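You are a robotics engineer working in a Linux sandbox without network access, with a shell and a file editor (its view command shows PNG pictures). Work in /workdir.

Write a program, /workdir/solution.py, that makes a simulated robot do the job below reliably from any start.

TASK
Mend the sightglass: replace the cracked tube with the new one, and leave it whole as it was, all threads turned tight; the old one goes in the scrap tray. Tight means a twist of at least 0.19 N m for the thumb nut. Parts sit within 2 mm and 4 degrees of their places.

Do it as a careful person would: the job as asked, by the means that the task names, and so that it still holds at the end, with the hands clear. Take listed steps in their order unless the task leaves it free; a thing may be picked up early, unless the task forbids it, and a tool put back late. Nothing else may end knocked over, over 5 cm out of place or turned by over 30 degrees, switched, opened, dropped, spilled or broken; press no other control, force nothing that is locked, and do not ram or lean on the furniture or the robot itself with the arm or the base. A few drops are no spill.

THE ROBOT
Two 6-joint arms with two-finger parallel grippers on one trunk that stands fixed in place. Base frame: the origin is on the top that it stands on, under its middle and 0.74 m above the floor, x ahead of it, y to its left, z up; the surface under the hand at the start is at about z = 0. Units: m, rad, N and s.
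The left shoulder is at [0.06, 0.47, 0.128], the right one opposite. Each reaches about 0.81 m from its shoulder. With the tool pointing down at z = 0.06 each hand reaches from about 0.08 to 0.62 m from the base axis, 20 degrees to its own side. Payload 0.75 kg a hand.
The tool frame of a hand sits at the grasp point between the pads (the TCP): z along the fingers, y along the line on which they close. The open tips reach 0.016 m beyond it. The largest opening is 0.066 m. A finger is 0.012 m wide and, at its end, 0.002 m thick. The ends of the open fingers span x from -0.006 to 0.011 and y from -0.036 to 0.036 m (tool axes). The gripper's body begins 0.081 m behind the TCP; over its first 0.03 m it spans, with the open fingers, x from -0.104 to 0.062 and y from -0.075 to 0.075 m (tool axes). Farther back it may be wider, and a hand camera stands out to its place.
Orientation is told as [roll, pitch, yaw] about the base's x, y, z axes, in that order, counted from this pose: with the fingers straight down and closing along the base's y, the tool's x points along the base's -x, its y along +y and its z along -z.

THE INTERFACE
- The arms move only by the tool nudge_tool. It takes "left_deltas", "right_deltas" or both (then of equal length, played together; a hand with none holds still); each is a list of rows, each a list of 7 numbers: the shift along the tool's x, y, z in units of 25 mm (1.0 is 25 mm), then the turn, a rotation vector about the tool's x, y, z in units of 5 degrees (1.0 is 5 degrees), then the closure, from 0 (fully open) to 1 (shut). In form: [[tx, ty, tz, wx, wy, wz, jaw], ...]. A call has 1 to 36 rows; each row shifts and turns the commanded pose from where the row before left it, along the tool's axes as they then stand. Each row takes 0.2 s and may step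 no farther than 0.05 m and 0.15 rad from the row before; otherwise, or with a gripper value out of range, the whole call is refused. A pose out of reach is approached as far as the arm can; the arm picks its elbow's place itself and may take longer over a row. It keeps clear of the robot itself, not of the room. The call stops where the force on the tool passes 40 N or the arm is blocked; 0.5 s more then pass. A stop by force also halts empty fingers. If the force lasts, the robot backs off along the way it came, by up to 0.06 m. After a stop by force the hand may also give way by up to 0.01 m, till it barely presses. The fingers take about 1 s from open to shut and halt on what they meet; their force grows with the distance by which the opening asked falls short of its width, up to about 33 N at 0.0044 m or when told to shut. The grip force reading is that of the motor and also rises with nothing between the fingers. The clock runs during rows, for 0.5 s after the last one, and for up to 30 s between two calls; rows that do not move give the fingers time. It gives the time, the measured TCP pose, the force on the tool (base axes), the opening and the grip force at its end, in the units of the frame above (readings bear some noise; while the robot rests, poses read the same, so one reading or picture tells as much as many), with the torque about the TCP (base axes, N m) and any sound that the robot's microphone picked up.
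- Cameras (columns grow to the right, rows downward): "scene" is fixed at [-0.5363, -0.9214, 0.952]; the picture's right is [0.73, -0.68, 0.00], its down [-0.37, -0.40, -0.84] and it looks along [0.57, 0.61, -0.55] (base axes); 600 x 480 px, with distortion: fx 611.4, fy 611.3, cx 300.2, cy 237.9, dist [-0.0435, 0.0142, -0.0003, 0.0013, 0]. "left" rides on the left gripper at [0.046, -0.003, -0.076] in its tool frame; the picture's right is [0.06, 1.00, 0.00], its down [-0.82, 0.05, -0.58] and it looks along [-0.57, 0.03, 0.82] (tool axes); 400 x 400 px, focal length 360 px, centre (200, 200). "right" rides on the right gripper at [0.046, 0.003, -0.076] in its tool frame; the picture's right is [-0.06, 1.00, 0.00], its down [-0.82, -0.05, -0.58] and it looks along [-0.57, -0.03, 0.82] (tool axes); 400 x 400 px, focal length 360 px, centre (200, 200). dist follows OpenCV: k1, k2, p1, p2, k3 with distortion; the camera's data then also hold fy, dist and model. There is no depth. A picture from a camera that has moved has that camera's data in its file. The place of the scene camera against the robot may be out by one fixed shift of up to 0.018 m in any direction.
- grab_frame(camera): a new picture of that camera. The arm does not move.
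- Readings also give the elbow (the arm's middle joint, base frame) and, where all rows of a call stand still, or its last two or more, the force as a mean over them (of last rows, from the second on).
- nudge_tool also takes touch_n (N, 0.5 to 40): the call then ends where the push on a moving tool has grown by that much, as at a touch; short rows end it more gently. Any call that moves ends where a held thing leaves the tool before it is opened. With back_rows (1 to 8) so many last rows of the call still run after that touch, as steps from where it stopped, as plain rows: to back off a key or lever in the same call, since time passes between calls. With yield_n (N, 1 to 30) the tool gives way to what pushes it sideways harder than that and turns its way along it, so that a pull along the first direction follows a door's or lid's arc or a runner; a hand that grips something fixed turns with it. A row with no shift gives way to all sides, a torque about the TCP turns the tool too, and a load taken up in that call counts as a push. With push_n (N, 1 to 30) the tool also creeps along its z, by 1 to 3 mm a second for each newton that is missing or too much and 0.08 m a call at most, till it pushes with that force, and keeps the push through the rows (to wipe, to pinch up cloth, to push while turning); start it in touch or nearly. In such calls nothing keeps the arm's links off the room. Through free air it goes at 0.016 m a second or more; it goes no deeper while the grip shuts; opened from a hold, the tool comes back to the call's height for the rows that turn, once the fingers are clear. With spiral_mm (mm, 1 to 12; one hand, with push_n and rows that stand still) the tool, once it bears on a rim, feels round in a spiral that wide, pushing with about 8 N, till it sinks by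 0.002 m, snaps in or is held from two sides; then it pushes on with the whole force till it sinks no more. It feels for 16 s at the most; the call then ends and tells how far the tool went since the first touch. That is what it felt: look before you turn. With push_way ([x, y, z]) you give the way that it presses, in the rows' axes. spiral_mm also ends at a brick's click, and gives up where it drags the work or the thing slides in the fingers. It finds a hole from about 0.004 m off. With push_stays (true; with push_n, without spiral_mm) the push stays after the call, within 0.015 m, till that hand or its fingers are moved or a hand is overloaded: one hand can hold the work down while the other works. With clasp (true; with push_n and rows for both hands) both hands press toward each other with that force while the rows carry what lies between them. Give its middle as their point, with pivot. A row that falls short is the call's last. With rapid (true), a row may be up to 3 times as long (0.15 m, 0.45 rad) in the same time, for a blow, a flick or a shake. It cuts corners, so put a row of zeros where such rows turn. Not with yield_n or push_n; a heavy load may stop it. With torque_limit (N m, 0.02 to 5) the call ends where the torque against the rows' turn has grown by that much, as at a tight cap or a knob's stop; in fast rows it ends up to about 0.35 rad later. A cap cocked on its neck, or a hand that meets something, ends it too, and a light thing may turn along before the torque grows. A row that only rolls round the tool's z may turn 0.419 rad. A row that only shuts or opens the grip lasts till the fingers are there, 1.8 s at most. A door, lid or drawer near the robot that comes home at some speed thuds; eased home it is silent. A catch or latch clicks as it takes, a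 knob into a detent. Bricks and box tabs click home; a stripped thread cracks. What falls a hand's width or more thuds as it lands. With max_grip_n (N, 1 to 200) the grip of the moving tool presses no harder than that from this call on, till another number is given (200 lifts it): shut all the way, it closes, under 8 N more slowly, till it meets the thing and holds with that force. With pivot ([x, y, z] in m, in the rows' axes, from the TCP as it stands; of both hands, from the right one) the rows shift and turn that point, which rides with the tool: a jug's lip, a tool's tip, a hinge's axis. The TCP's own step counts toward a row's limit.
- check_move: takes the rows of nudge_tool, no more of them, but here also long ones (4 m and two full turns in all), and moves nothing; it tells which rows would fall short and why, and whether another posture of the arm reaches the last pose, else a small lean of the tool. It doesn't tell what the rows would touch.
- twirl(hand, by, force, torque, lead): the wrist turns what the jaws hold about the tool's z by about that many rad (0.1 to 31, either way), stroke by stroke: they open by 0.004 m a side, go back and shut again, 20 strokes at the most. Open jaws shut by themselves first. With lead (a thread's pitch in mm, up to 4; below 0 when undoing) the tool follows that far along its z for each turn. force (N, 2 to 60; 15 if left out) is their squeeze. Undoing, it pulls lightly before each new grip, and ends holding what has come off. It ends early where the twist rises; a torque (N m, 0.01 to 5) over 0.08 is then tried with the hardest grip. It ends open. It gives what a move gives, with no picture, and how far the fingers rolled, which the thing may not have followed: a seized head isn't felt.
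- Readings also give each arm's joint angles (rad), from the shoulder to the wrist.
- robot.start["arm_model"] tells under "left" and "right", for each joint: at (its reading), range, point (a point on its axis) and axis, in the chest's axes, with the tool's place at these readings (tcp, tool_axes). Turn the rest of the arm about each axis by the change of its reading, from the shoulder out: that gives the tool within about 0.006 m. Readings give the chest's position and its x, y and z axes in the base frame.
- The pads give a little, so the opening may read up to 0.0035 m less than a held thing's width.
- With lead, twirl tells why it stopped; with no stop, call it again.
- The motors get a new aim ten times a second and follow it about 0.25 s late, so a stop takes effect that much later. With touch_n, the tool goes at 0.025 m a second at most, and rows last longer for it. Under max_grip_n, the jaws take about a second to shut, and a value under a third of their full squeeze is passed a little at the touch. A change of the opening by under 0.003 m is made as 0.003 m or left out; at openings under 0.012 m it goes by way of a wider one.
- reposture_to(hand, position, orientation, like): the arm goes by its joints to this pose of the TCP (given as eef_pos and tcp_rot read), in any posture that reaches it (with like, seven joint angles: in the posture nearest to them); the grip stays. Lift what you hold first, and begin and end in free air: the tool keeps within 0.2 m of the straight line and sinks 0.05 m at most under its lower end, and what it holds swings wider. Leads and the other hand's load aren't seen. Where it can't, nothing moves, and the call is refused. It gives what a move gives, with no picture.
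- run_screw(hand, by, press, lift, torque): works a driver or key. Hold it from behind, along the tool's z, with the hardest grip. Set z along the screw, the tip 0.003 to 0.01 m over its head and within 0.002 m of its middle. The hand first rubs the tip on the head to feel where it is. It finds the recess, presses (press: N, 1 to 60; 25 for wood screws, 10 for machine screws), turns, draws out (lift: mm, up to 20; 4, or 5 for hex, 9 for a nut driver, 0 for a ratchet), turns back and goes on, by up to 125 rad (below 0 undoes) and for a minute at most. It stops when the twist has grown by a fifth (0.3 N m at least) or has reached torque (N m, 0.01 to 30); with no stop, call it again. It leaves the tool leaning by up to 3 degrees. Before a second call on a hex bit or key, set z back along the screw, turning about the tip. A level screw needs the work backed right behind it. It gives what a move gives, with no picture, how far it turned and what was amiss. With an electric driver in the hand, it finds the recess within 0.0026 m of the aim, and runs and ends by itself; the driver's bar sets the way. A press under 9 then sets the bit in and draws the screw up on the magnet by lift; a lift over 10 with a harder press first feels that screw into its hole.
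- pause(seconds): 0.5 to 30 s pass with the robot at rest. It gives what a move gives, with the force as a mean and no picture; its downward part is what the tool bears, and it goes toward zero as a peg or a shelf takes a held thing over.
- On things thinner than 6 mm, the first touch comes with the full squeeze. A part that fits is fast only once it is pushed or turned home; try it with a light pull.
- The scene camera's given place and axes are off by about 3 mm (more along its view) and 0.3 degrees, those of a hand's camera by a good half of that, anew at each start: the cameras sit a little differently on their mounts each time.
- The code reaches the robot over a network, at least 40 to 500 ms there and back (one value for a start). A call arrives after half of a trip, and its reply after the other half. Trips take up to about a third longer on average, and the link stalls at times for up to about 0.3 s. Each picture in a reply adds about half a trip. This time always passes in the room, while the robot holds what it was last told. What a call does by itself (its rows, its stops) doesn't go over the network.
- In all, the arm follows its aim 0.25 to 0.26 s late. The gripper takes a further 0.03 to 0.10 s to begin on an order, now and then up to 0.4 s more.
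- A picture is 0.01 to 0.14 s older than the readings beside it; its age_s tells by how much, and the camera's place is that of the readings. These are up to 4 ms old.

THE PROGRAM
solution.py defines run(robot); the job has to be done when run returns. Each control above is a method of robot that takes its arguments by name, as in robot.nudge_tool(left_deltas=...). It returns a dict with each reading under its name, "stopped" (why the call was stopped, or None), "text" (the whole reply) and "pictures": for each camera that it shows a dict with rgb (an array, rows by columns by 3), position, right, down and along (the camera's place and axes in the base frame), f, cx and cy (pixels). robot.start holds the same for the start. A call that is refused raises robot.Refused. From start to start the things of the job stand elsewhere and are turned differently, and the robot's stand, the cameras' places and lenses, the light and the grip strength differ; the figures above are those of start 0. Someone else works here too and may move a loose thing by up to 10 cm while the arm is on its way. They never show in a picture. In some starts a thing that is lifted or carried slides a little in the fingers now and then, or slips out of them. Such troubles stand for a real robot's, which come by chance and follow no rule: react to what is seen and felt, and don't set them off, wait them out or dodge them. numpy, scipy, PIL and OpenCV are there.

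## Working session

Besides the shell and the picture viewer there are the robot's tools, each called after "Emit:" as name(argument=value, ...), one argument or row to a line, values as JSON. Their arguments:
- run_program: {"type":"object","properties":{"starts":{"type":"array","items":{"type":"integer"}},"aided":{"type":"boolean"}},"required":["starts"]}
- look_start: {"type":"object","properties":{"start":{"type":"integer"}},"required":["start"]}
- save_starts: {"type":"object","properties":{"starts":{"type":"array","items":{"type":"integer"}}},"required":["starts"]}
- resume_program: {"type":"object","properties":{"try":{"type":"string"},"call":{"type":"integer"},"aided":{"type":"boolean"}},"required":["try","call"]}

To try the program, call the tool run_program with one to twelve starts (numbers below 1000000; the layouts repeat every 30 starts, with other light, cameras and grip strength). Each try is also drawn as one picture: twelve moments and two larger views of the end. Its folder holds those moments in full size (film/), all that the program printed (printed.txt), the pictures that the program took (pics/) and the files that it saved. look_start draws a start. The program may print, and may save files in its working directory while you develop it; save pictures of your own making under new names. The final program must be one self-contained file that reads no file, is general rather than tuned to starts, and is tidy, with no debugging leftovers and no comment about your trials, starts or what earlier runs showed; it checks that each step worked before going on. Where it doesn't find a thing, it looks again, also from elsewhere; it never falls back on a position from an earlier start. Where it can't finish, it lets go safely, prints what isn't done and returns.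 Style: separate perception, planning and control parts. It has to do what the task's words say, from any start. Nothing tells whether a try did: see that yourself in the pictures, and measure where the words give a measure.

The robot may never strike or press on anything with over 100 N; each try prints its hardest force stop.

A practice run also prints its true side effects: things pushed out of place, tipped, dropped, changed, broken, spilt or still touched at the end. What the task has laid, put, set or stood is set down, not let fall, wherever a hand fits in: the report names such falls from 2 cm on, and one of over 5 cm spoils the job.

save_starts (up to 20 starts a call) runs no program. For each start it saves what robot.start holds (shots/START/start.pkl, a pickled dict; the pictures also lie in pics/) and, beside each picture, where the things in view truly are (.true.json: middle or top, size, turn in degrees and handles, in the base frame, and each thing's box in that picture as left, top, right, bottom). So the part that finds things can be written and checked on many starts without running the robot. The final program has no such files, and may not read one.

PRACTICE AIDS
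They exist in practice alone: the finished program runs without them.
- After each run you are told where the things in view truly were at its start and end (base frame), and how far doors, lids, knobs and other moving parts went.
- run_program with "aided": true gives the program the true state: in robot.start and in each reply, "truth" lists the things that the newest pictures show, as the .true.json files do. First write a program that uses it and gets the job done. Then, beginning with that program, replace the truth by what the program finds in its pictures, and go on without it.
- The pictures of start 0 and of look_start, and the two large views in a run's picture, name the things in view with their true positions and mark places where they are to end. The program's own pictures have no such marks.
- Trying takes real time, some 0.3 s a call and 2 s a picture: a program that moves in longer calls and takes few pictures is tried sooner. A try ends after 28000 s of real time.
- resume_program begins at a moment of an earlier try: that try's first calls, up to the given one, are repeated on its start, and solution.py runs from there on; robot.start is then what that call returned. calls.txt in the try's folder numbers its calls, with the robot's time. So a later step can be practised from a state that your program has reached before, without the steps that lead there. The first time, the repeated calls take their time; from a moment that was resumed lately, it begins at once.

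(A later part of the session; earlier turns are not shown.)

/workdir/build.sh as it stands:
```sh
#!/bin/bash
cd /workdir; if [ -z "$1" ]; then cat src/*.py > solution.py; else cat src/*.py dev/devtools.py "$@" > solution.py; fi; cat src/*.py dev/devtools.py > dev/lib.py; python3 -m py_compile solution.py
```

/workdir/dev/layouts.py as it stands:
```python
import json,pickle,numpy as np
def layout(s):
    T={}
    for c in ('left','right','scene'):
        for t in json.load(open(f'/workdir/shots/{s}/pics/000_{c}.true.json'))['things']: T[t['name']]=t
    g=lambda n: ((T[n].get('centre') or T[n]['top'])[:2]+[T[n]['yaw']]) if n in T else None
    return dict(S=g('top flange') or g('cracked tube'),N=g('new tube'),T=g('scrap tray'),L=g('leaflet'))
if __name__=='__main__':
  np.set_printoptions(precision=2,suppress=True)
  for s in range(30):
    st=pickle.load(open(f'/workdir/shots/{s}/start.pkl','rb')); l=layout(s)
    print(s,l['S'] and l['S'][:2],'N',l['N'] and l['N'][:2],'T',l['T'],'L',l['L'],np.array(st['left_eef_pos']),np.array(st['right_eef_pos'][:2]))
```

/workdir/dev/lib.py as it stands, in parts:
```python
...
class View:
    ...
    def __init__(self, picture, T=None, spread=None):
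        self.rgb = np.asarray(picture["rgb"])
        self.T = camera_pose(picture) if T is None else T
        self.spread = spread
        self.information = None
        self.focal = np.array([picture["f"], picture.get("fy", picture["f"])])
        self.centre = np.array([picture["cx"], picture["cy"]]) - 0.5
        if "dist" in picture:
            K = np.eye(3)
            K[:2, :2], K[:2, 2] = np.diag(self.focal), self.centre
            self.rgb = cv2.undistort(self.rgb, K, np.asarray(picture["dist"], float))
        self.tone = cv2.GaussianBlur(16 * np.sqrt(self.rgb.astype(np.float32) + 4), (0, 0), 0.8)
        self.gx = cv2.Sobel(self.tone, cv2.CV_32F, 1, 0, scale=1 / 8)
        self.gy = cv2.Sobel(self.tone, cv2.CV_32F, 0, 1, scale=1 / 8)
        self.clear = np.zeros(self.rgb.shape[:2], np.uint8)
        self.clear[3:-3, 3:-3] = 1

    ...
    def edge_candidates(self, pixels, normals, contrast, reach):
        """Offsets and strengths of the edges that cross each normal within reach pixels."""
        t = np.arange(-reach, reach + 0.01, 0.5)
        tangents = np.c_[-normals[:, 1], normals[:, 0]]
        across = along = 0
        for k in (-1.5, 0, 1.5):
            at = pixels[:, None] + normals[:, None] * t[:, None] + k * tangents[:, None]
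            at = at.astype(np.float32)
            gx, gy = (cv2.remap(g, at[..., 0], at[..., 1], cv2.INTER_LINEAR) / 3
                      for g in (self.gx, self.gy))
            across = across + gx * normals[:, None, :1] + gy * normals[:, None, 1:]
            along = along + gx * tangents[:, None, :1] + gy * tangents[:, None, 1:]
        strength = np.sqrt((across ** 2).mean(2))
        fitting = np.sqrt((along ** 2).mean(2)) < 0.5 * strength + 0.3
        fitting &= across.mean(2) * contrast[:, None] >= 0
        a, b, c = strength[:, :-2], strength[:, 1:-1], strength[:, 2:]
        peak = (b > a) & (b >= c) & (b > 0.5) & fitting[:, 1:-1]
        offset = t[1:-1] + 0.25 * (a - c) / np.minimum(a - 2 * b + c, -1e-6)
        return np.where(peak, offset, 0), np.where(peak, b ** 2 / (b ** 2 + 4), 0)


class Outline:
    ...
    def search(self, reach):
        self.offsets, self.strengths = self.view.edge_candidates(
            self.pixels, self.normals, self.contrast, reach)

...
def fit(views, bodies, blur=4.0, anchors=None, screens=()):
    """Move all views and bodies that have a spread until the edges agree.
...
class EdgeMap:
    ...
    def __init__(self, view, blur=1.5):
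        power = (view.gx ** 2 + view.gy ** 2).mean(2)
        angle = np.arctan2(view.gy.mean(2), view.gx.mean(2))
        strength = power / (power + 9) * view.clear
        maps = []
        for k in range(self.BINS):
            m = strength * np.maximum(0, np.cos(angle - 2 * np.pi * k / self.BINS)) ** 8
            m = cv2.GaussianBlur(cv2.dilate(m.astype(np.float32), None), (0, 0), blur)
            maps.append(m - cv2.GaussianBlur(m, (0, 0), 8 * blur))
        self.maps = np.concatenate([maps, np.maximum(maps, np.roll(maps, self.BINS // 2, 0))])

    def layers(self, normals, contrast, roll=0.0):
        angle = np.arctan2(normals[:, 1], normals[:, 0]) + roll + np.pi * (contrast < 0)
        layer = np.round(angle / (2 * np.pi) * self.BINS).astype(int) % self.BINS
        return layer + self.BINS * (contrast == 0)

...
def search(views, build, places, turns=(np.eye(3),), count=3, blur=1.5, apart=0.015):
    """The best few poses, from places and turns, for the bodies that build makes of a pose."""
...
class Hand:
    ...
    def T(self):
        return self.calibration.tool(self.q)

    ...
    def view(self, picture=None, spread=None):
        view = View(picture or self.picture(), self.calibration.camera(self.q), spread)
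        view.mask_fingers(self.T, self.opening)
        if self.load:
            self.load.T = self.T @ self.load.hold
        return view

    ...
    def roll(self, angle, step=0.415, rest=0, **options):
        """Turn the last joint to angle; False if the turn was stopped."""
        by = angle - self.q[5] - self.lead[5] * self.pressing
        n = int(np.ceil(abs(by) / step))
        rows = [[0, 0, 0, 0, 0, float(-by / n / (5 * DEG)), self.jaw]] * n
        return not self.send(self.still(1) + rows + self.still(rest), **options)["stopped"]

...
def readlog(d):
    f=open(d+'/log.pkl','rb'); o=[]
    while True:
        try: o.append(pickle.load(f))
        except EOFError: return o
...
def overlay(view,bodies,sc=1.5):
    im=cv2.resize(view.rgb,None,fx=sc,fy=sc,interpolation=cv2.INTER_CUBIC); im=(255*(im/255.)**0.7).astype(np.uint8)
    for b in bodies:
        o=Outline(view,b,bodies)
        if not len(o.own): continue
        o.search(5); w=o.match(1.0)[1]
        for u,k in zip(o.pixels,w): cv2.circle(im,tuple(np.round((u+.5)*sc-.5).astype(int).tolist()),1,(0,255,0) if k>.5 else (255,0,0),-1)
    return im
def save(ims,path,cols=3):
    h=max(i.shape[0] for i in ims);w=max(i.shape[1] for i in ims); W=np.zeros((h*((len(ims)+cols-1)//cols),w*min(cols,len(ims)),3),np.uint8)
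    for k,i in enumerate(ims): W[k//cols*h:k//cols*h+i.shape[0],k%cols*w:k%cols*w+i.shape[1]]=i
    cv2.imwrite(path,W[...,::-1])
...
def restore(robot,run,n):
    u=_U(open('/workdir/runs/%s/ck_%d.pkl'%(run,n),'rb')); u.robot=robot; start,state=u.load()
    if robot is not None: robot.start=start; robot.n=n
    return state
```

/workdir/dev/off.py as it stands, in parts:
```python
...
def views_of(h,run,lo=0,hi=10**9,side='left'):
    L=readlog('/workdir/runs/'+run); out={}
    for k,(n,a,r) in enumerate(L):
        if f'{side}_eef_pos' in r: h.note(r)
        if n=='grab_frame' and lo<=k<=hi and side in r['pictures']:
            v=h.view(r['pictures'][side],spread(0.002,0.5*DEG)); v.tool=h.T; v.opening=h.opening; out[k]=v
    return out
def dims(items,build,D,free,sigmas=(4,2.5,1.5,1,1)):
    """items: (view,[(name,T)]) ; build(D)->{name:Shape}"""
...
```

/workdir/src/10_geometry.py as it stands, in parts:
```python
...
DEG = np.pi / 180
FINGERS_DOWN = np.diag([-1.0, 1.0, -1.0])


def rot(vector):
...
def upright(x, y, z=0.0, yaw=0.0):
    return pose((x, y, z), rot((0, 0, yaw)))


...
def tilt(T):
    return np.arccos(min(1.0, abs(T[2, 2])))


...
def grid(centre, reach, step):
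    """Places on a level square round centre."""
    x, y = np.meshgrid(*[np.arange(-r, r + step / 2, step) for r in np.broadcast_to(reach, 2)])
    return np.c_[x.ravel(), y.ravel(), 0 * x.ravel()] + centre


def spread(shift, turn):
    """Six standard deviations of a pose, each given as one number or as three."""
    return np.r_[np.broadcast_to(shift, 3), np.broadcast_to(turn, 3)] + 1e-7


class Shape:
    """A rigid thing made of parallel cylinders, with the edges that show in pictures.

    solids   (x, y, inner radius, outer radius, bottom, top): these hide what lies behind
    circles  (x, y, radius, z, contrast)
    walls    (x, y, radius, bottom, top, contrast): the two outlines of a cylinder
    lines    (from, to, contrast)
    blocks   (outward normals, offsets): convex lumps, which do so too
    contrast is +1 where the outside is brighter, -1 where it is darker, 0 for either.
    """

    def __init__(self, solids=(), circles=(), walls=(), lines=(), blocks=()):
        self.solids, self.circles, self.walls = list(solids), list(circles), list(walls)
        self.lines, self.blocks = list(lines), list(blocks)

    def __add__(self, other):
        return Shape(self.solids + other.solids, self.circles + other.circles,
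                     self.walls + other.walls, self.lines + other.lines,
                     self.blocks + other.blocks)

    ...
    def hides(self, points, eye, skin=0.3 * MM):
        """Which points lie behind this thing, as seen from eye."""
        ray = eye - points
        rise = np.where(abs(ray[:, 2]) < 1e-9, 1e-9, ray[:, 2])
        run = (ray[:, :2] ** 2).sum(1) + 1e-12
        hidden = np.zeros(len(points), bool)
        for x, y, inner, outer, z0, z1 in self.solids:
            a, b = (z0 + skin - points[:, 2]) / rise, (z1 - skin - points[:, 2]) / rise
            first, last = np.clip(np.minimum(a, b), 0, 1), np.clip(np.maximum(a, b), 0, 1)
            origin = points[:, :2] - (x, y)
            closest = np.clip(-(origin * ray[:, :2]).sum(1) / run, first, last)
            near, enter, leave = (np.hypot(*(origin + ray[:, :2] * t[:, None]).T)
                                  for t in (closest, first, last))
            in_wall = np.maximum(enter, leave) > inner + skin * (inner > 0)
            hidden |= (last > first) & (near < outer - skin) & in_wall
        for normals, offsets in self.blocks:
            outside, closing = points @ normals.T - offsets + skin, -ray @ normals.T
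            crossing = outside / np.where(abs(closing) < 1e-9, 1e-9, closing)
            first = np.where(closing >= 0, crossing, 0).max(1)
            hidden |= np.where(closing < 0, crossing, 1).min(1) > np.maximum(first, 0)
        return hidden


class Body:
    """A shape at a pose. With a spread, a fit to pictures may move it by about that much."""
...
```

Emit:
run_program(
  starts=[3,4,5,9,10,13,18,19,22,24,26,29],
  aided=true,
)

```text
start 3: the program ran to its end; ended at 65 s after 36 calls; force stops 0; side effects: none; picture: runs/025_start3/film.png
truly, at the start (base frame, m): new tube middle [0.051, 0.316, 0.038], turned 94.0 degrees; top flange middle [0.17, 0.11, 0.152], turned -90.0 degrees; thumb nut middle [0.214, 0.11, 0.164], turned -90.0 degrees; thumb nut middle [0.148, 0.148, 0.164], turned -90.0 degrees; thumb nut middle [0.148, 0.072, 0.164], turned -90.0 degrees; cracked tube middle [0.17, 0.11, 0.099], turned -90.0 degrees; scrap tray top [0.336, -0.1, 0.004], turned -111.0 degrees; leaflet middle [0.422, 0.431, 0.133], turned -75.0 degrees
truly, at the end (base frame, m): new tube middle [0.051, 0.316, 0.038], turned 94.0 degrees; top flange middle [0.17, 0.11, 0.152], turned -90.0 degrees; thumb nut middle [0.214, 0.11, 0.164], turned -90.0 degrees; thumb nut middle [0.148, 0.148, 0.164], turned -90.0 degrees; thumb nut middle [0.148, 0.072, 0.164], turned -90.0 degrees; cracked tube middle [0.17, 0.11, 0.099], turned -90.0 degrees; scrap tray top [0.336, -0.1, 0.004], turned -111.0 degrees; leaflet middle [0.422, 0.431, 0.133], turned -75.0 degrees

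start 4: the program ran to its end; ended at 66 s after 36 calls; force stops 0; side effects: sg tube is still touched; picture: runs/025_start4/film.png
truly, at the start (base frame, m): new tube middle [0.033, 0.313, 0.038], turned 145.0 degrees; top flange middle [0.17, 0.11, 0.152], turned -90.0 degrees; thumb nut middle [0.214, 0.11, 0.164], turned -90.0 degrees; thumb nut middle [0.148, 0.148, 0.164], turned -90.0 degrees; thumb nut middle [0.148, 0.072, 0.164], turned -90.0 degrees; cracked tube middle [0.17, 0.11, 0.099], turned -90.0 degrees; scrap tray top [0.26, -0.135, 0.004], turned -85.0 degrees; leaflet middle [0.424, 0.314, 0.133], turned -77.0 degrees
truly, at the end (base frame, m): new tube middle [0.033, 0.313, 0.068], turned 145.0 degrees; top flange middle [0.17, 0.11, 0.152], turned -90.0 degrees; thumb nut middle [0.214, 0.11, 0.164], turned -90.0 degrees; thumb nut middle [0.148, 0.148, 0.164], turned -90.0 degrees; thumb nut middle [0.148, 0.072, 0.164], turned -90.0 degrees; cracked tube middle [0.17, 0.11, 0.099], turned -90.0 degrees; scrap tray top [0.26, -0.135, 0.004], turned -85.0 degrees; can bell middle [-0.1, 0.09, 0.015], turned -77.0 degrees; leaflet middle [0.424, 0.314, 0.133], turned -77.0 degrees

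start 5: the program ran to its end; ended at 72 s after 35 calls; force stops 0; side effects: sg tube is still touched; picture: runs/025_start5/film.png
truly, at the start (base frame, m): new tube middle [0.015, 0.102, 0.038], turned 33.0 degrees; top flange middle [0.17, 0.11, 0.152], turned -90.0 degrees; thumb nut middle [0.214, 0.11, 0.164], turned -90.0 degrees; thumb nut middle [0.148, 0.148, 0.164], turned -90.0 degrees; thumb nut middle [0.148, 0.072, 0.164], turned -90.0 degrees; cracked tube middle [0.17, 0.11, 0.099], turned -90.0 degrees; scrap tray top [0.198, -0.226, 0.004], turned -66.0 degrees; leaflet middle [0.453, 0.317, 0.133], turned -81.0 degrees; scrap tray middle [0.198, -0.226, 0.02], turned -66.0 degrees
truly, at the end (base frame, m): rubber seal middle [0.17, 0.11, 0.063], turned -90.0 degrees; new tube middle [0.016, 0.097, 0.066], turned 33.0 degrees; top flange middle [0.17, 0.11, 0.152], turned -90.0 degrees; thumb nut middle [0.214, 0.11, 0.164], turned -90.0 degrees; thumb nut middle [0.148, 0.148, 0.164], turned -90.0 degrees; thumb nut middle [0.148, 0.072, 0.164], turned -90.0 degrees; cracked tube middle [0.17, 0.11, 0.099], turned -90.0 degrees; scrap tray top [0.198, -0.226, 0.004], turned -66.0 degrees; can bell middle [-0.1, 0.09, 0.015], turned -77.0 degrees; scrap tray middle [0.198, -0.226, 0.02], turned -66.0 degrees

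start 9: the program ran to its end; ended at 63 s after 35 calls; force stops 0; side effects: sg tube is still touched; picture: runs/025_start9/film.png
truly, at the start (base frame, m): rubber seal middle [0.17, 0.11, 0.063], turned -90.0 degrees; new tube middle [0.264, 0.258, 0.038], turned 98.0 degrees; top flange middle [0.17, 0.11, 0.152], turned -90.0 degrees; thumb nut middle [0.214, 0.11, 0.164], turned -90.0 degrees; thumb nut middle [0.148, 0.148, 0.164], turned -90.0 degrees; thumb nut middle [0.148, 0.072, 0.164], turned -90.0 degrees; cracked tube middle [0.17, 0.11, 0.099], turned -90.0 degrees; scrap tray top [0.294, -0.101, 0.004], turned -118.0 degrees; leaflet middle [0.437, 0.353, 0.133], turned -95.0 degrees
truly, at the end (base frame, m): rubber seal middle [0.17, 0.11, 0.063], turned -90.0 degrees; new tube middle [0.264, 0.257, 0.071], turned 98.0 degrees; top flange middle [0.17, 0.11, 0.152], turned -90.0 degrees; thumb nut middle [0.214, 0.11, 0.164], turned -90.0 degrees; thumb nut middle [0.148, 0.148, 0.164], turned -90.0 degrees; thumb nut middle [0.148, 0.072, 0.164], turned -90.0 degrees; cracked tube middle [0.17, 0.11, 0.099], turned -90.0 degrees; scrap tray top [0.294, -0.101, 0.004], turned -118.0 degrees; leaflet middle [0.437, 0.353, 0.133], turned -95.0 degrees; scrap tray middle [0.294, -0.101, 0.02], turned -118.0 degrees; can bell middle [-0.1, 0.09, 0.015], turned -77.0 degrees

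start 10: the program ran to its end; ended at 74 s after 34 calls; force stops 0; side effects: sg tube is still touched; picture: runs/025_start10/film.png
truly, at the start (base frame, m): new tube middle [0.166, 0.231, 0.038], turned 153.0 degrees; top flange middle [0.17, 0.06, 0.152], turned -90.0 degrees; thumb nut middle [0.214, 0.06, 0.164], turned -90.0 degrees; thumb nut middle [0.148, 0.098, 0.164], turned -90.0 degrees; thumb nut middle [0.148, 0.022, 0.164], turned -90.0 degrees; cracked tube middle [0.17, 0.06, 0.099], turned -90.0 degrees; scrap tray top [0.083, -0.248, 0.004], turned -77.0 degrees; leaflet middle [0.398, 0.253, 0.133], turned -95.0 degrees; scrap tray middle [0.083, -0.248, 0.02], turned -77.0 degrees
truly, at the end (base frame, m): new tube middle [0.166, 0.232, 0.069], turned 152.0 degrees; top flange middle [0.17, 0.06, 0.152], turned -90.0 degrees; thumb nut middle [0.214, 0.06, 0.164], turned -90.0 degrees; thumb nut middle [0.148, 0.098, 0.164], turned -90.0 degrees; thumb nut middle [0.148, 0.022, 0.164], turned -90.0 degrees; cracked tube middle [0.17, 0.06, 0.099], turned -90.0 degrees; scrap tray top [0.083, -0.248, 0.004], turned -77.0 degrees; leaflet middle [0.398, 0.253, 0.133], turned -95.0 degrees; can bell middle [-0.1, 0.04, 0.015], turned -77.0 degrees; scrap tray middle [0.083, -0.248, 0.02], turned -77.0 degrees

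start 13: the program ran to its end; ended at 59 s after 31 calls; force stops 0; side effects: sg tube is still touched; picture: runs/025_start13/film.png
truly, at the start (base frame, m): rubber seal middle [0.17, 0.11, 0.063], turned -90.0 degrees; new tube middle [0.054, 0.109, 0.038], turned 137.0 degrees; top flange middle [0.17, 0.11, 0.152], turned -90.0 degrees; thumb nut middle [0.214, 0.11, 0.164], turned -90.0 degrees; thumb nut middle [0.148, 0.148, 0.164], turned -90.0 degrees; thumb nut middle [0.148, 0.072, 0.164], turned -90.0 degrees; cracked tube middle [0.17, 0.11, 0.099], turned -90.0 degrees; scrap tray top [0.212, -0.172, 0.004], turned -71.0 degrees; leaflet middle [0.374, 0.402, 0.133], turned -96.0 degrees; scrap tray middle [0.212, -0.172, 0.02], turned -71.0 degrees
truly, at the end (base frame, m): rubber seal middle [0.17, 0.11, 0.063], turned -90.0 degrees; new tube middle [0.056, 0.108, 0.065], turned 136.0 degrees; top flange middle [0.17, 0.11, 0.152], turned -90.0 degrees; thumb nut middle [0.214, 0.11, 0.164], turned -90.0 degrees; thumb nut middle [0.148, 0.148, 0.164], turned -90.0 degrees; thumb nut middle [0.148, 0.072, 0.164], turned -90.0 degrees; cracked tube middle [0.17, 0.11, 0.099], turned -90.0 degrees; can bell middle [-0.1, 0.09, 0.015], turned -77.0 degrees; scrap tray middle [0.212, -0.172, 0.02], turned -71.0 degrees; leaflet middle [0.374, 0.402, 0.133], turned -96.0 degrees

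start 18: the program ran to its end; ended at 61 s after 36 calls; force stops 0; side effects: sg tube is still touched; picture: runs/025_start18/film.png
truly, at the start (base frame, m): rubber seal middle [0.12, 0.11, 0.063], turned -90.0 degrees; new tube middle [0.065, 0.303, 0.038], turned 127.0 degrees; top flange middle [0.12, 0.11, 0.152], turned -90.0 degrees; thumb nut middle [0.164, 0.11, 0.164], turned -90.0 degrees; thumb nut middle [0.098, 0.148, 0.164], turned -90.0 degrees; thumb nut middle [0.098, 0.072, 0.164], turned -90.0 degrees; cracked tube middle [0.12, 0.11, 0.099], turned -90.0 degrees; scrap tray top [0.261, -0.081, 0.004], turned -124.0 degrees; leaflet middle [0.375, 0.312, 0.133], turned -75.0 degrees
truly, at the end (base frame, m): rubber seal middle [0.12, 0.11, 0.063], turned -90.0 degrees; new tube middle [0.064, 0.306, 0.068], turned 127.0 degrees; top flange middle [0.12, 0.11, 0.152], turned -90.0 degrees; thumb nut middle [0.164, 0.11, 0.164], turned -90.0 degrees; thumb nut middle [0.098, 0.148, 0.164], turned -90.0 degrees; thumb nut middle [0.098, 0.072, 0.164], turned -90.0 degrees; cracked tube middle [0.12, 0.11, 0.099], turned -90.0 degrees; scrap tray top [0.261, -0.081, 0.004], turned -124.0 degrees; leaflet middle [0.375, 0.312, 0.133], turned -75.0 degrees; can bell middle [-0.15, 0.09, 0.015], turned -77.0 degrees; scrap tray middle [0.261, -0.081, 0.02], turned -124.0 degrees

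start 19: the program ran to its end; ended at 65 s after 31 calls; force stops 0; side effects: sg tube is still touched; picture: runs/025_start19/film.png
truly, at the start (base frame, m): new tube middle [0.18, 0.397, 0.038], turned 94.0 degrees; top flange middle [0.17, 0.11, 0.152], turned -90.0 degrees; thumb nut middle [0.214, 0.11, 0.164], turned -90.0 degrees; thumb nut middle [0.148, 0.148, 0.164], turned -90.0 degrees; thumb nut middle [0.148, 0.072, 0.164], turned -90.0 degrees; cracked tube middle [0.17, 0.11, 0.099], turned -90.0 degrees; scrap tray top [0.129, -0.194, 0.004], turned -79.0 degrees; leaflet middle [0.38, 0.432, 0.133], turned -79.0 degrees
truly, at the end (base frame, m): new tube middle [0.179, 0.397, 0.07], turned 94.0 degrees; top flange middle [0.17, 0.11, 0.152], turned -90.0 degrees; thumb nut middle [0.214, 0.11, 0.164], turned -90.0 degrees; thumb nut middle [0.148, 0.148, 0.164], turned -90.0 degrees; thumb nut middle [0.148, 0.072, 0.164], turned -90.0 degrees; cracked tube middle [0.17, 0.11, 0.099], turned -90.0 degrees; scrap tray top [0.129, -0.194, 0.004], turned -79.0 degrees; leaflet middle [0.38, 0.432, 0.133], turned -79.0 degrees; can bell middle [-0.1, 0.09, 0.015], turned -77.0 degrees

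start 22: the program ran to its end; ended at 63 s after 31 calls; force stops 0; side effects: sg tube is still touched; picture: runs/025_start22/film.png
truly, at the start (base frame, m): rubber seal middle [0.17, 0.11, 0.063], turned -90.0 degrees; new tube middle [-0.006, 0.256, 0.038], turned -114.0 degrees; top flange middle [0.17, 0.11, 0.152], turned -90.0 degrees; thumb nut middle [0.214, 0.11, 0.164], turned -90.0 degrees; thumb nut middle [0.148, 0.148, 0.164], turned -90.0 degrees; thumb nut middle [0.148, 0.072, 0.164], turned -90.0 degrees; cracked tube middle [0.17, 0.11, 0.099], turned -90.0 degrees; leaflet middle [0.413, 0.362, 0.133], turned -96.0 degrees; scrap tray middle [0.317, -0.196, 0.02], turned -51.0 degrees
truly, at the end (base frame, m): rubber seal middle [0.17, 0.11, 0.063], turned -90.0 degrees; new tube middle [-0.007, 0.255, 0.07], turned -113.0 degrees; top flange middle [0.17, 0.11, 0.152], turned -90.0 degrees; thumb nut middle [0.214, 0.11, 0.164], turned -90.0 degrees; thumb nut middle [0.148, 0.148, 0.164], turned -90.0 degrees; thumb nut middle [0.148, 0.072, 0.164], turned -90.0 degrees; cracked tube middle [0.17, 0.11, 0.099], turned -90.0 degrees; can bell middle [-0.1, 0.09, 0.015], turned -77.0 degrees; scrap tray middle [0.317, -0.196, 0.02], turned -51.0 degrees; leaflet middle [0.413, 0.362, 0.133], turned -96.0 degrees

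start 24: the program ran to its end; ended at 68 s after 36 calls; force stops 0; side effects: sg tube is still touched; picture: runs/025_start24/film.png
truly, at the start (base frame, m): new tube middle [0.327, 0.037, 0.038], turned -118.0 degrees; top flange middle [0.17, 0.06, 0.152], turned -90.0 degrees; thumb nut middle [0.214, 0.06, 0.164], turned -90.0 degrees; thumb nut middle [0.148, 0.098, 0.164], turned -90.0 degrees; thumb nut middle [0.148, 0.022, 0.164], turned -90.0 degrees; cracked tube middle [0.17, 0.06, 0.099], turned -90.0 degrees; scrap tray top [0.326, -0.267, 0.004], turned -113.0 degrees; scrap tray middle [0.326, -0.267, 0.02], turned -113.0 degrees; leaflet middle [0.471, 0.311, 0.133], turned -86.0 degrees
truly, at the end (base frame, m): new tube middle [0.326, 0.039, 0.061], turned -118.0 degrees; top flange middle [0.17, 0.06, 0.152], turned -90.0 degrees; thumb nut middle [0.214, 0.06, 0.164], turned -90.0 degrees; thumb nut middle [0.148, 0.098, 0.164], turned -90.0 degrees; thumb nut middle [0.148, 0.022, 0.164], turned -90.0 degrees; cracked tube middle [0.17, 0.06, 0.099], turned -90.0 degrees; scrap tray top [0.326, -0.267, 0.004], turned -113.0 degrees; leaflet middle [0.471, 0.311, 0.133], turned -86.0 degrees; scrap tray middle [0.326, -0.267, 0.02], turned -113.0 degrees; can bell middle [-0.1, 0.04, 0.015], turned -77.0 degrees

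start 26: the program ran to its end; ended at 57 s after 31 calls; force stops 0; side effects: sg tube is still touched; picture: runs/025_start26/film.png
truly, at the start (base frame, m): new tube middle [0.128, 0.221, 0.038], turned -178.0 degrees; top flange middle [0.12, 0.06, 0.152], turned -90.0 degrees; thumb nut middle [0.164, 0.06, 0.164], turned -90.0 degrees; thumb nut middle [0.098, 0.098, 0.164], turned -90.0 degrees; thumb nut middle [0.098, 0.022, 0.164], turned -90.0 degrees; cracked tube middle [0.12, 0.06, 0.099], turned -90.0 degrees; scrap tray top [0.197, -0.144, 0.004], turned -94.0 degrees; leaflet middle [0.346, 0.306, 0.133], turned -76.0 degrees
truly, at the end (base frame, m): new tube middle [0.128, 0.223, 0.069], turned -178.0 degrees; top flange middle [0.12, 0.06, 0.152], turned -90.0 degrees; thumb nut middle [0.164, 0.06, 0.164], turned -90.0 degrees; thumb nut middle [0.098, 0.098, 0.164], turned -90.0 degrees; thumb nut middle [0.098, 0.022, 0.164], turned -90.0 degrees; cracked tube middle [0.12, 0.06, 0.099], turned -90.0 degrees; scrap tray top [0.197, -0.144, 0.004], turned -94.0 degrees; leaflet middle [0.346, 0.306, 0.133], turned -76.0 degrees; can bell middle [-0.15, 0.04, 0.015], turned -77.0 degrees; scrap tray middle [0.197, -0.144, 0.02], turned -94.0 degrees

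start 29: the program ran to its end; ended at 56 s after 35 calls; force stops 0; side effects: none; picture: runs/025_start29/film.png
truly, at the start (base frame, m): new tube middle [0.21, 0.479, 0.038], turned -43.0 degrees; top flange middle [0.17, 0.11, 0.152], turned -90.0 degrees; thumb nut middle [0.214, 0.11, 0.164], turned -90.0 degrees; thumb nut middle [0.148, 0.148, 0.164], turned -90.0 degrees; thumb nut middle [0.148, 0.072, 0.164], turned -90.0 degrees; cracked tube middle [0.17, 0.11, 0.099], turned -90.0 degrees; scrap tray top [0.158, -0.096, 0.004], turned -116.0 degrees; leaflet middle [0.445, 0.289, 0.133], turned -74.0 degrees
truly, at the end (base frame, m): new tube middle [0.233, 0.483, 0.038], turned -54.0 degrees; top flange middle [0.17, 0.11, 0.152], turned -90.0 degrees; thumb nut middle [0.214, 0.11, 0.164], turned -90.0 degrees; thumb nut middle [0.148, 0.148, 0.164], turned -90.0 degrees; thumb nut middle [0.148, 0.072, 0.164], turned -90.0 degrees; cracked tube middle [0.17, 0.11, 0.099], turned -90.0 degrees; scrap tray top [0.158, -0.096, 0.004], turned -116.0 degrees; leaflet middle [0.445, 0.289, 0.133], turned -74.0 degrees
```

```bash
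cd /workdir; for s in 3 4 5 19 24 29; do echo == $s; grep -v CHECK runs/025_start$s/say.txt | sed 's/ lower_s[^v]*view/ view/; s/ cracked[^v]*view/ view/' | cut -c1-250 | tail -n +$([ $s = 3 ] && echo 1 || echo 8); done
```

```text
== 3
[0]   fit find_mount b:0.85/140 view[-0.8  -1.27 -0.54 -0.1  -0.08  0.14]
[2]   fit calibrate b:0.76/54 upper_s:0.74/26 top_fla:0.77/190 thumb_n:0.65/48 thumb_n:0.70/50 thumb_n:0.73/50 view[ -6.11 -17.84  -1.18  -1.8   -0.07   2.57]
[4]   fit calibrate b:0.77/39 upper_s:0.69/31 top_fla:0.80/217 thumb_n:0.67/54 thumb_n:0.72/58 thumb_n:0.70/61 view[-0.32  0.01  0.16 -0.02 -0.04  0.07]
[6]   fit calibrate b:0.79/16 upper_s:0.63/38 top_fla:0.80/197 thumb_n:0.65/67 thumb_n:0.68/67 thumb_n:0.61/45 view[ 0.43 -0.8   0.16 -0.05 -0.    0.27]
[8]   fit calibrate b:0.73/51 upper_s:0.75/27 top_fla:0.82/210 thumb_n:0.64/59 thumb_n:0.68/56 thumb_n:0.63/52 view[ 1.04 -0.64  0.15 -0.06  0.04 -0.15]
[10]   fit calibrate b:0.74/42 upper_s:0.69/33 top_fla:0.80/226 thumb_n:0.73/66 thumb_n:0.62/47 thumb_n:0.57/60 view[-0.   -0.19  0.5   0.15 -0.1  -0.07]
[12]   fit calibrate b:0.84/2 upper_s:0.65/40 top_fla:0.83/202 thumb_n:0.50/56 thumb_n:0.78/34 thumb_n:0.65/75 view[ 0.37  0.04  0.35 -0.04  0.16 -0.1 ]
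[20] S [176.71 109.34   0.  ] -0.3978127770095873 t 42.0
[20] G 180.0 0.017771798372257577
[22] hover t 49.8 p [ 58.55 315.79 134.49] yaw -179.6 tilt 0.3 miss [ 0.84  0.45 -0.51  0.26 -0.04  0.43] w 0.066 g 0.1 F [1.6, -0.4, -0.9] T [0.23, 0.03, 0.03]  
[23]   !!  ["left hand out of reach, approached as far as the arm can: row 6 (row 6: the arm would meet the robot's body; short by 0.008 m and 0.0 rad)"]
[24]   !!  ["left hand out of reach, approached as far as the arm can: row 1 (row 1: the arm would meet the robot's body; short by 0.007 m and 0.0 rad)"]
[25]   !!  ["left hand out of reach, approached as far as the arm can: row 1 (row 1: the arm would meet the robot's body; short by 0.006 m and 0.0 rad)"]
[26]   !!  ["left hand out of reach, approached as far as the arm can: row 1 (row 1: the arm would meet the robot's body; short by 0.02 m and 0.017 rad)"]
[27]   !!  ["left hand out of reach, approached as far as the arm can: row 1 (row 1: the arm would meet the robot's body; short by 0.021 m and 0.017 rad)"]
[28]   !!  ["left hand out of reach, approached as far as the arm can: row 1 (row 1: the arm would meet the robot's body; short by 0.02 m and 0.017 rad)"]
[29]   !!  ["left hand out of reach, approached as far as the arm can: row 1 (row 1: the arm would meet the robot's body; short by 0.021 m and 0.017 rad)"]
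[30]   !!  ["left hand out of reach, approached as far as the arm can: row 1 (row 1: the arm would meet the robot's body; short by 0.019 m and 0.017 rad)"]
[31]   !!  ["left hand out of reach, approached as far as the arm can: row 1 (row 1: the arm would meet the robot's body; short by 0.02 m and 0.017 rad)"]
[31] down t 60.0 p [ 57.97 316.09  94.9 ] yaw -180.0 tilt 0.7 miss [ 0.26  0.75 19.9   0.66 -0.08  0.03] w 0.066 g 0.0 F [0.6, 1.3, 2.3] T [0.19, 0.02, 0.01]  ["left hand out of reach, approached as far as the arm can: row 1 (row 1: the arm would mee
== 4
[20] S [165.64 110.66   0.  ] 0.2689695431425739 t 41.5
[20] G -14.999999999999995 0.022332819748145355
[22] hover t 47.7 p [ 29.38 314.24 132.79] yaw -14.9 tilt 0.4 miss [ 0.74  0.58 -2.21  0.4  -0.03  0.08] w 0.0661 g 0.1 F [-0.4, 1.9, 2.2] T [-0.02, -0.08, 0.06]  
[26]   !!  ["left hand out of reach, approached as far as the arm can: row 1 (row 1: the arm would meet the robot's body; short by 0.003 m and 0.0 rad)"]
[27]   !!  ["left hand out of reach, approached as far as the arm can: row 1 (row 1: the arm would meet the robot's body; short by 0.003 m and 0.0 rad)"]
[31] down t 61.5 p [ 28.41 312.8   76.26] yaw -15.1 tilt 0.5 miss [-0.24 -0.85  1.26 -0.5   0.15 -0.07] w 0.0661 g 0.1 F [-0.6, -7.3, -2.0] T [-0.09, 0.08, 0.01]  
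== 5
[20] S [160.39 105.26   0.  ] -0.9489323465792696 t 43.5
[20] G -14.999999999999995 -9.373837790100162e-05
[23] hover t 53.9 p [  4.85  99.38 130.71] yaw -15.1 tilt 0.6 miss [-0.54  2.13 -4.29  0.62 -0.16 -0.14] w 0.0661 g 0.0 F [-0.3, -0.2, 3.8] T [0.21, 0.02, 0.02]  
[30] down t 66.4 p [ 5.4  96.77 76.17] yaw -14.9 tilt 0.2 miss [ 0.01 -0.48  1.17 -0.09  0.18  0.12] w 0.0661 g 0.0 F [-1.2, -8.9, -3.0] T [-0.21, -0.02, -0.03]  
== 19
[20] S [174.24 112.23   0.  ] 0.3400184869642993 t 45.5
[20] G -30.00000000000003 0.010000000000000009
[22] hover t 50.4 p [183.63 396.05 138.31] yaw -29.6 tilt 0.1 miss [-0.61 -3.18  3.31 -0.09  0.11  0.42] w 0.0659 g 0.0 F [-0.2, 1.8, 5.4] T [0.11, 0.21, -0.04]  
[26] down t 58.7 p [184.26 399.72  74.25] yaw -29.9 tilt 0.1 miss [ 0.02  0.49 -0.75  0.07  0.09  0.09] w 0.0659 g 0.1 F [-0.1, -2.2, 4.5] T [0.11, 0.04, 0.02]  
== 24
[20] S [166.67  57.67   0.  ] -0.1455009442914049 t 40.4
[20] G -90.00000000000001 0.025709747416565107
[23] hover t 50.0 p [324.1   35.44 132.57] yaw -90.1 tilt 0.6 miss [ 0.43  0.76 -2.43  0.49  0.25 -0.08] w 0.066 g 0.0 F [-5.0, 7.3, -1.8] T [0.08, -0.03, -0.04]  
[31] down t 63.1 p [323.86  34.35  74.02] yaw -90.0 tilt 0.2 miss [ 0.19 -0.32 -0.98 -0.16 -0.05 -0.03] w 0.066 g 0.1 F [3.5, -7.4, -0.5] T [-0.06, 0.05, 0.03]  
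== 29
[20] S [156.7  99.6   0. ] -2.6794535137872524 t 37.7
[20] G -0.0 0.010000000000000009
[22] hover t 40.9 p [197.01 467.78 134.68] yaw -0.1 tilt 0.2 miss [ 0.31 -0.82 -0.32 -0.18 -0.04 -0.13] w 0.066 g 0.0 F [-2.1, 0.5, 5.7] T [-0.06, 0.25, 0.0]  
[30] down t 52.5 p [196.28 468.38  75.23] yaw 0.2 tilt 0.1 miss [-0.43 -0.22  0.23  0.03 -0.1   0.21] w 0.066 g 0.1 F [-5.4, -0.5, -2.5] T [0.04, -0.19, 0.01]  
```

```bash
cd /workdir && cat > /tmp/v.py <<'E'
import sys; sys.path.insert(0,'/workdir/dev')
from lib import *
ims=[]
for s in (4,13,24):
    L=readlog(f'/workdir/runs/025_start{s}'); P=[r['pictures']['left']['rgb'] for n,a,r in L if n=='grab_frame' and 'left' in r['pictures']]
    ims+=[P[k] for k in (6,7,9,11,12)]
save(ims,'/tmp/m.png',5)
E
python3 /tmp/v.py
```

```text
(no output)
```

View /tmp/m.png

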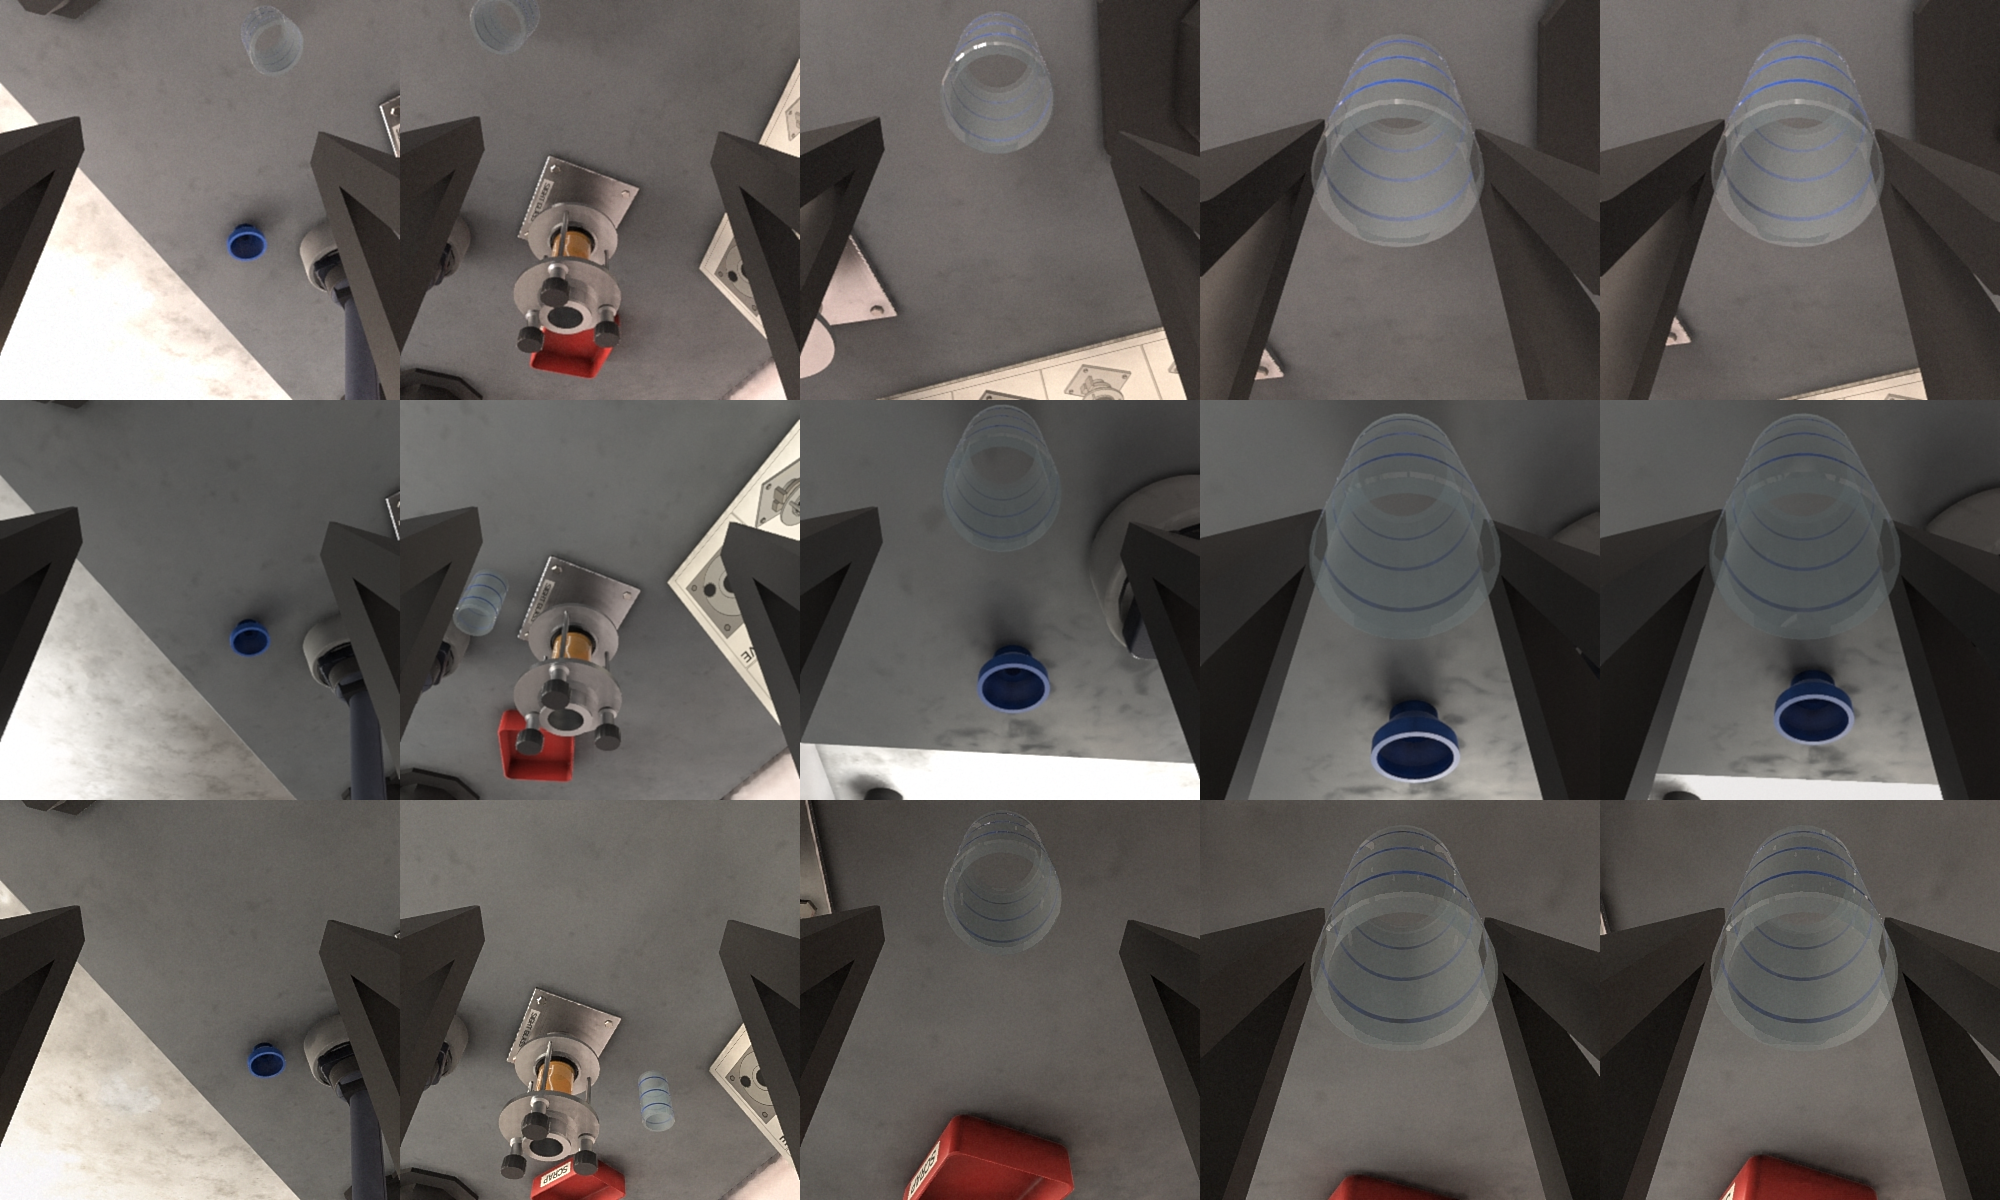

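```bash
cd /workdir && python3 - <<'E'
p='/workdir/src/10_geometry.py'; s=open(p).read()
s=s.replace('''FINGERS_DOWN = np.diag([-1.0, 1.0, -1.0])
''','''FINGERS_DOWN = np.diag([-1.0, 1.0, -1.0])
BLUE_LINE = 2
''')
s=s.replace('''-1 where it is darker, 0 for either.
''','''-1 where it is darker, 0 for either, and
    BLUE_LINE for a printed line.
''')
s=s.replace('''lines=(), blocks=()):
''','''lines=(), blocks=(), opaque=True):
''')
s=s.replace('''self.lines, self.blocks = list(lines), list(blocks)''','''self.lines, self.blocks, self.opaque = list(lines), list(blocks), opaque''')
s=s.replace('''                     self.blocks + other.blocks)''','''                     self.blocks + other.blocks, self.opaque and other.opaque)''')
s=s.replace('''        for x, y, inner, outer, z0, z1 in self.solids:
            a, b =''','''        for x, y, inner, outer, z0, z1 in self.solids if self.opaque else ():
            a, b =''')
open(p,'w').write(s)
p='/workdir/src/30_perception.py'; s=open(p).read()
s=s.replace('''        self.clear = np.zeros''','''        blueness = self.tone @ np.float32([-0.4, -0.6, 1.0])
        self.blue = blueness - cv2.GaussianBlur(blueness, (0, 0), 3.0)
        self.clear = np.zeros''')
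s=s.replace('''        across = along = 0
''','''        across = along = blue = 0
''')
s=s.replace('''            gx, gy = (cv2.remap(g, at[..., 0], at[..., 1], cv2.INTER_LINEAR) / 3
                      for g in (self.gx, self.gy))
''','''            gx, gy, line = (cv2.remap(g, at[..., 0], at[..., 1], cv2.INTER_LINEAR) / 3
                            for g in (self.gx, self.gy, self.blue))
            blue = blue + line
''')
s=s.replace('''        a, b, c = strength''','''        printed = contrast == BLUE_LINE
        strength[printed], fitting[printed] = blue[printed], True
        a, b, c = strength''')
s=s.replace('''        self.maps = np.concatenate([maps, np.maximum(maps, np.roll(maps, self.BINS // 2, 0))])
''','''        either = np.maximum(maps, np.roll(maps, self.BINS // 2, 0))
        self.maps = np.concatenate([maps, either, [soften(view.blue.clip(0) ** 2)]])
''')
s=s.replace('''        strength = power / (power + 9) * view.clear
        maps = []
        for k in range(self.BINS):
            m = strength * np.maximum(0, np.cos(angle - 2 * np.pi * k / self.BINS)) ** 8
            m = cv2.GaussianBlur(cv2.dilate(m.astype(np.float32), None), (0, 0), blur)
            maps.append(m - cv2.GaussianBlur(m, (0, 0), 8 * blur))
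''','''
        def soften(power, share=1.0):
            m = (power / (power + 9) * share * view.clear).astype(np.float32)
            m = cv2.GaussianBlur(cv2.dilate(m, None), (0, 0), blur)
            return m - cv2.GaussianBlur(m, (0, 0), 8 * blur)

        maps = [soften(power, np.maximum(0, np.cos(angle - 2 * np.pi * k / self.BINS)) ** 8)
                for k in range(self.BINS)]
''')
s=s.replace('''        return layer + self.BINS * (contrast == 0)''','''        return np.where(contrast == BLUE_LINE, 2 * self.BINS, layer + self.BINS * (contrast == 0))''')
open(p,'w').write(s)
E
./build.sh /dev/null; cat > /tmp/t.py <<'E'
import sys; sys.path.insert(0,'/workdir/dev')
from off import *
import lib,glob
from layouts import layout
def build(D):
    r=D['r']; o=D['o']
    return dict(N=Shape([(0,0,.018,.022,0,.076)],[(0,0,o,.076,0),(0,0,o,0,0),(0,0,D['i'],0,0)]+[(0,0,r,D[k],BLUE_LINE) for k in 'abc'],[(0,0,o,0,.076,0)],opaque=False))
D=dict(r=.0222,o=.022,i=.0183,a=.019,b=.038,c=.057)
items=[]
for s in (4,5,9,10,13,18,19,22,24,26):
    run=f'025_start{s}'; n=int(sorted(glob.glob(f'/workdir/runs/{run}/ck_*'))[0].split('_')[-1][:-4]); job=restore(None,run,n); h=job.left
    V=list(views_of(h,run,n+1).values())[:2]
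    G=V[1].tool; b=Body(build(D)['N'],upright(*G[:2,3]),spread((.006,.006,.003),(.005,.005,0)))
    for v in V: v.spread=None
    r=search(V,lambda T:[Body(b.shape,T)],grid(b.T[:3,3],.012,.001),count=1); b.T=r[0][1]
    for v in V: v.spread=spread(.0003,.05*DEG)
    fit(V,[b],5.0); print(s,r[0][0],b.support,b.points,b.T[:3,3]*1e3,tilt(b.T)/DEG)
    for v in V: v.spread=spread(.001,.3*DEG)
    items+=[(v,[('N',b.T)]) for v in V]
D=dims(items,build,D,list('roiabc'))
sh=build(D)
save([overlay(v,[Body(sh[n],T) for n,T in bl],1.25)[:340] for v,bl in [items[k] for k in (0,1,8,9,16,17)]],'/tmp/o.png',3)
E
python3 /tmp/t.py
```

```text
4 0.44995754957199097 0.5328373042814374 737 [ 30.   313.92  -1.78] 0.7451160704331211
5 0.4989544451236725 0.5611749352346952 743 [ 5.91 99.86 -1.9 ] 0.7436157797154439
9 0.5302147269248962 0.5658530884615568 756 [262.42 259.75  -1.72] 0.6576670299893106
10 0.5112868845462799 0.5641467213645385 756 [160.27 228.17  -0.17] 0.09284081500282304
13 0.35374096035957336 0.48554774205621315 770 [ 55.85 110.55  -0.3 ] 0.31158858342119333
18 0.5228806734085083 0.5682712847354232 734 [ 59.73 303.09  -1.67] 0.6305167640876137
19 0.5523739159107208 0.5611537469952346 753 [182.35 397.73  -0.6 ] 0.807189031223152
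22 0.37152355909347534 0.4953244724130811 753 [-12.32 256.45  -0.83] 0.10502445420258802
24 0.4115144610404968 0.5344342293738911 764 [323.81  33.03   0.83] 0.0940395830095031
26 0.4491111785173416 0.56473160650008 740 [134.02 224.97  -0.93] 0.8737856642798868
{'r': np.float64(21.94), 'o': np.float64(21.77), 'i': np.float64(18.66), 'a': np.float64(15.63), 'b': np.float64(39.2), 'c': np.float64(62.83)} sd [0.01 0.01 0.02 0.06 0.04 0.03] rms 0.5751343143174472 0.6895072325870214
```

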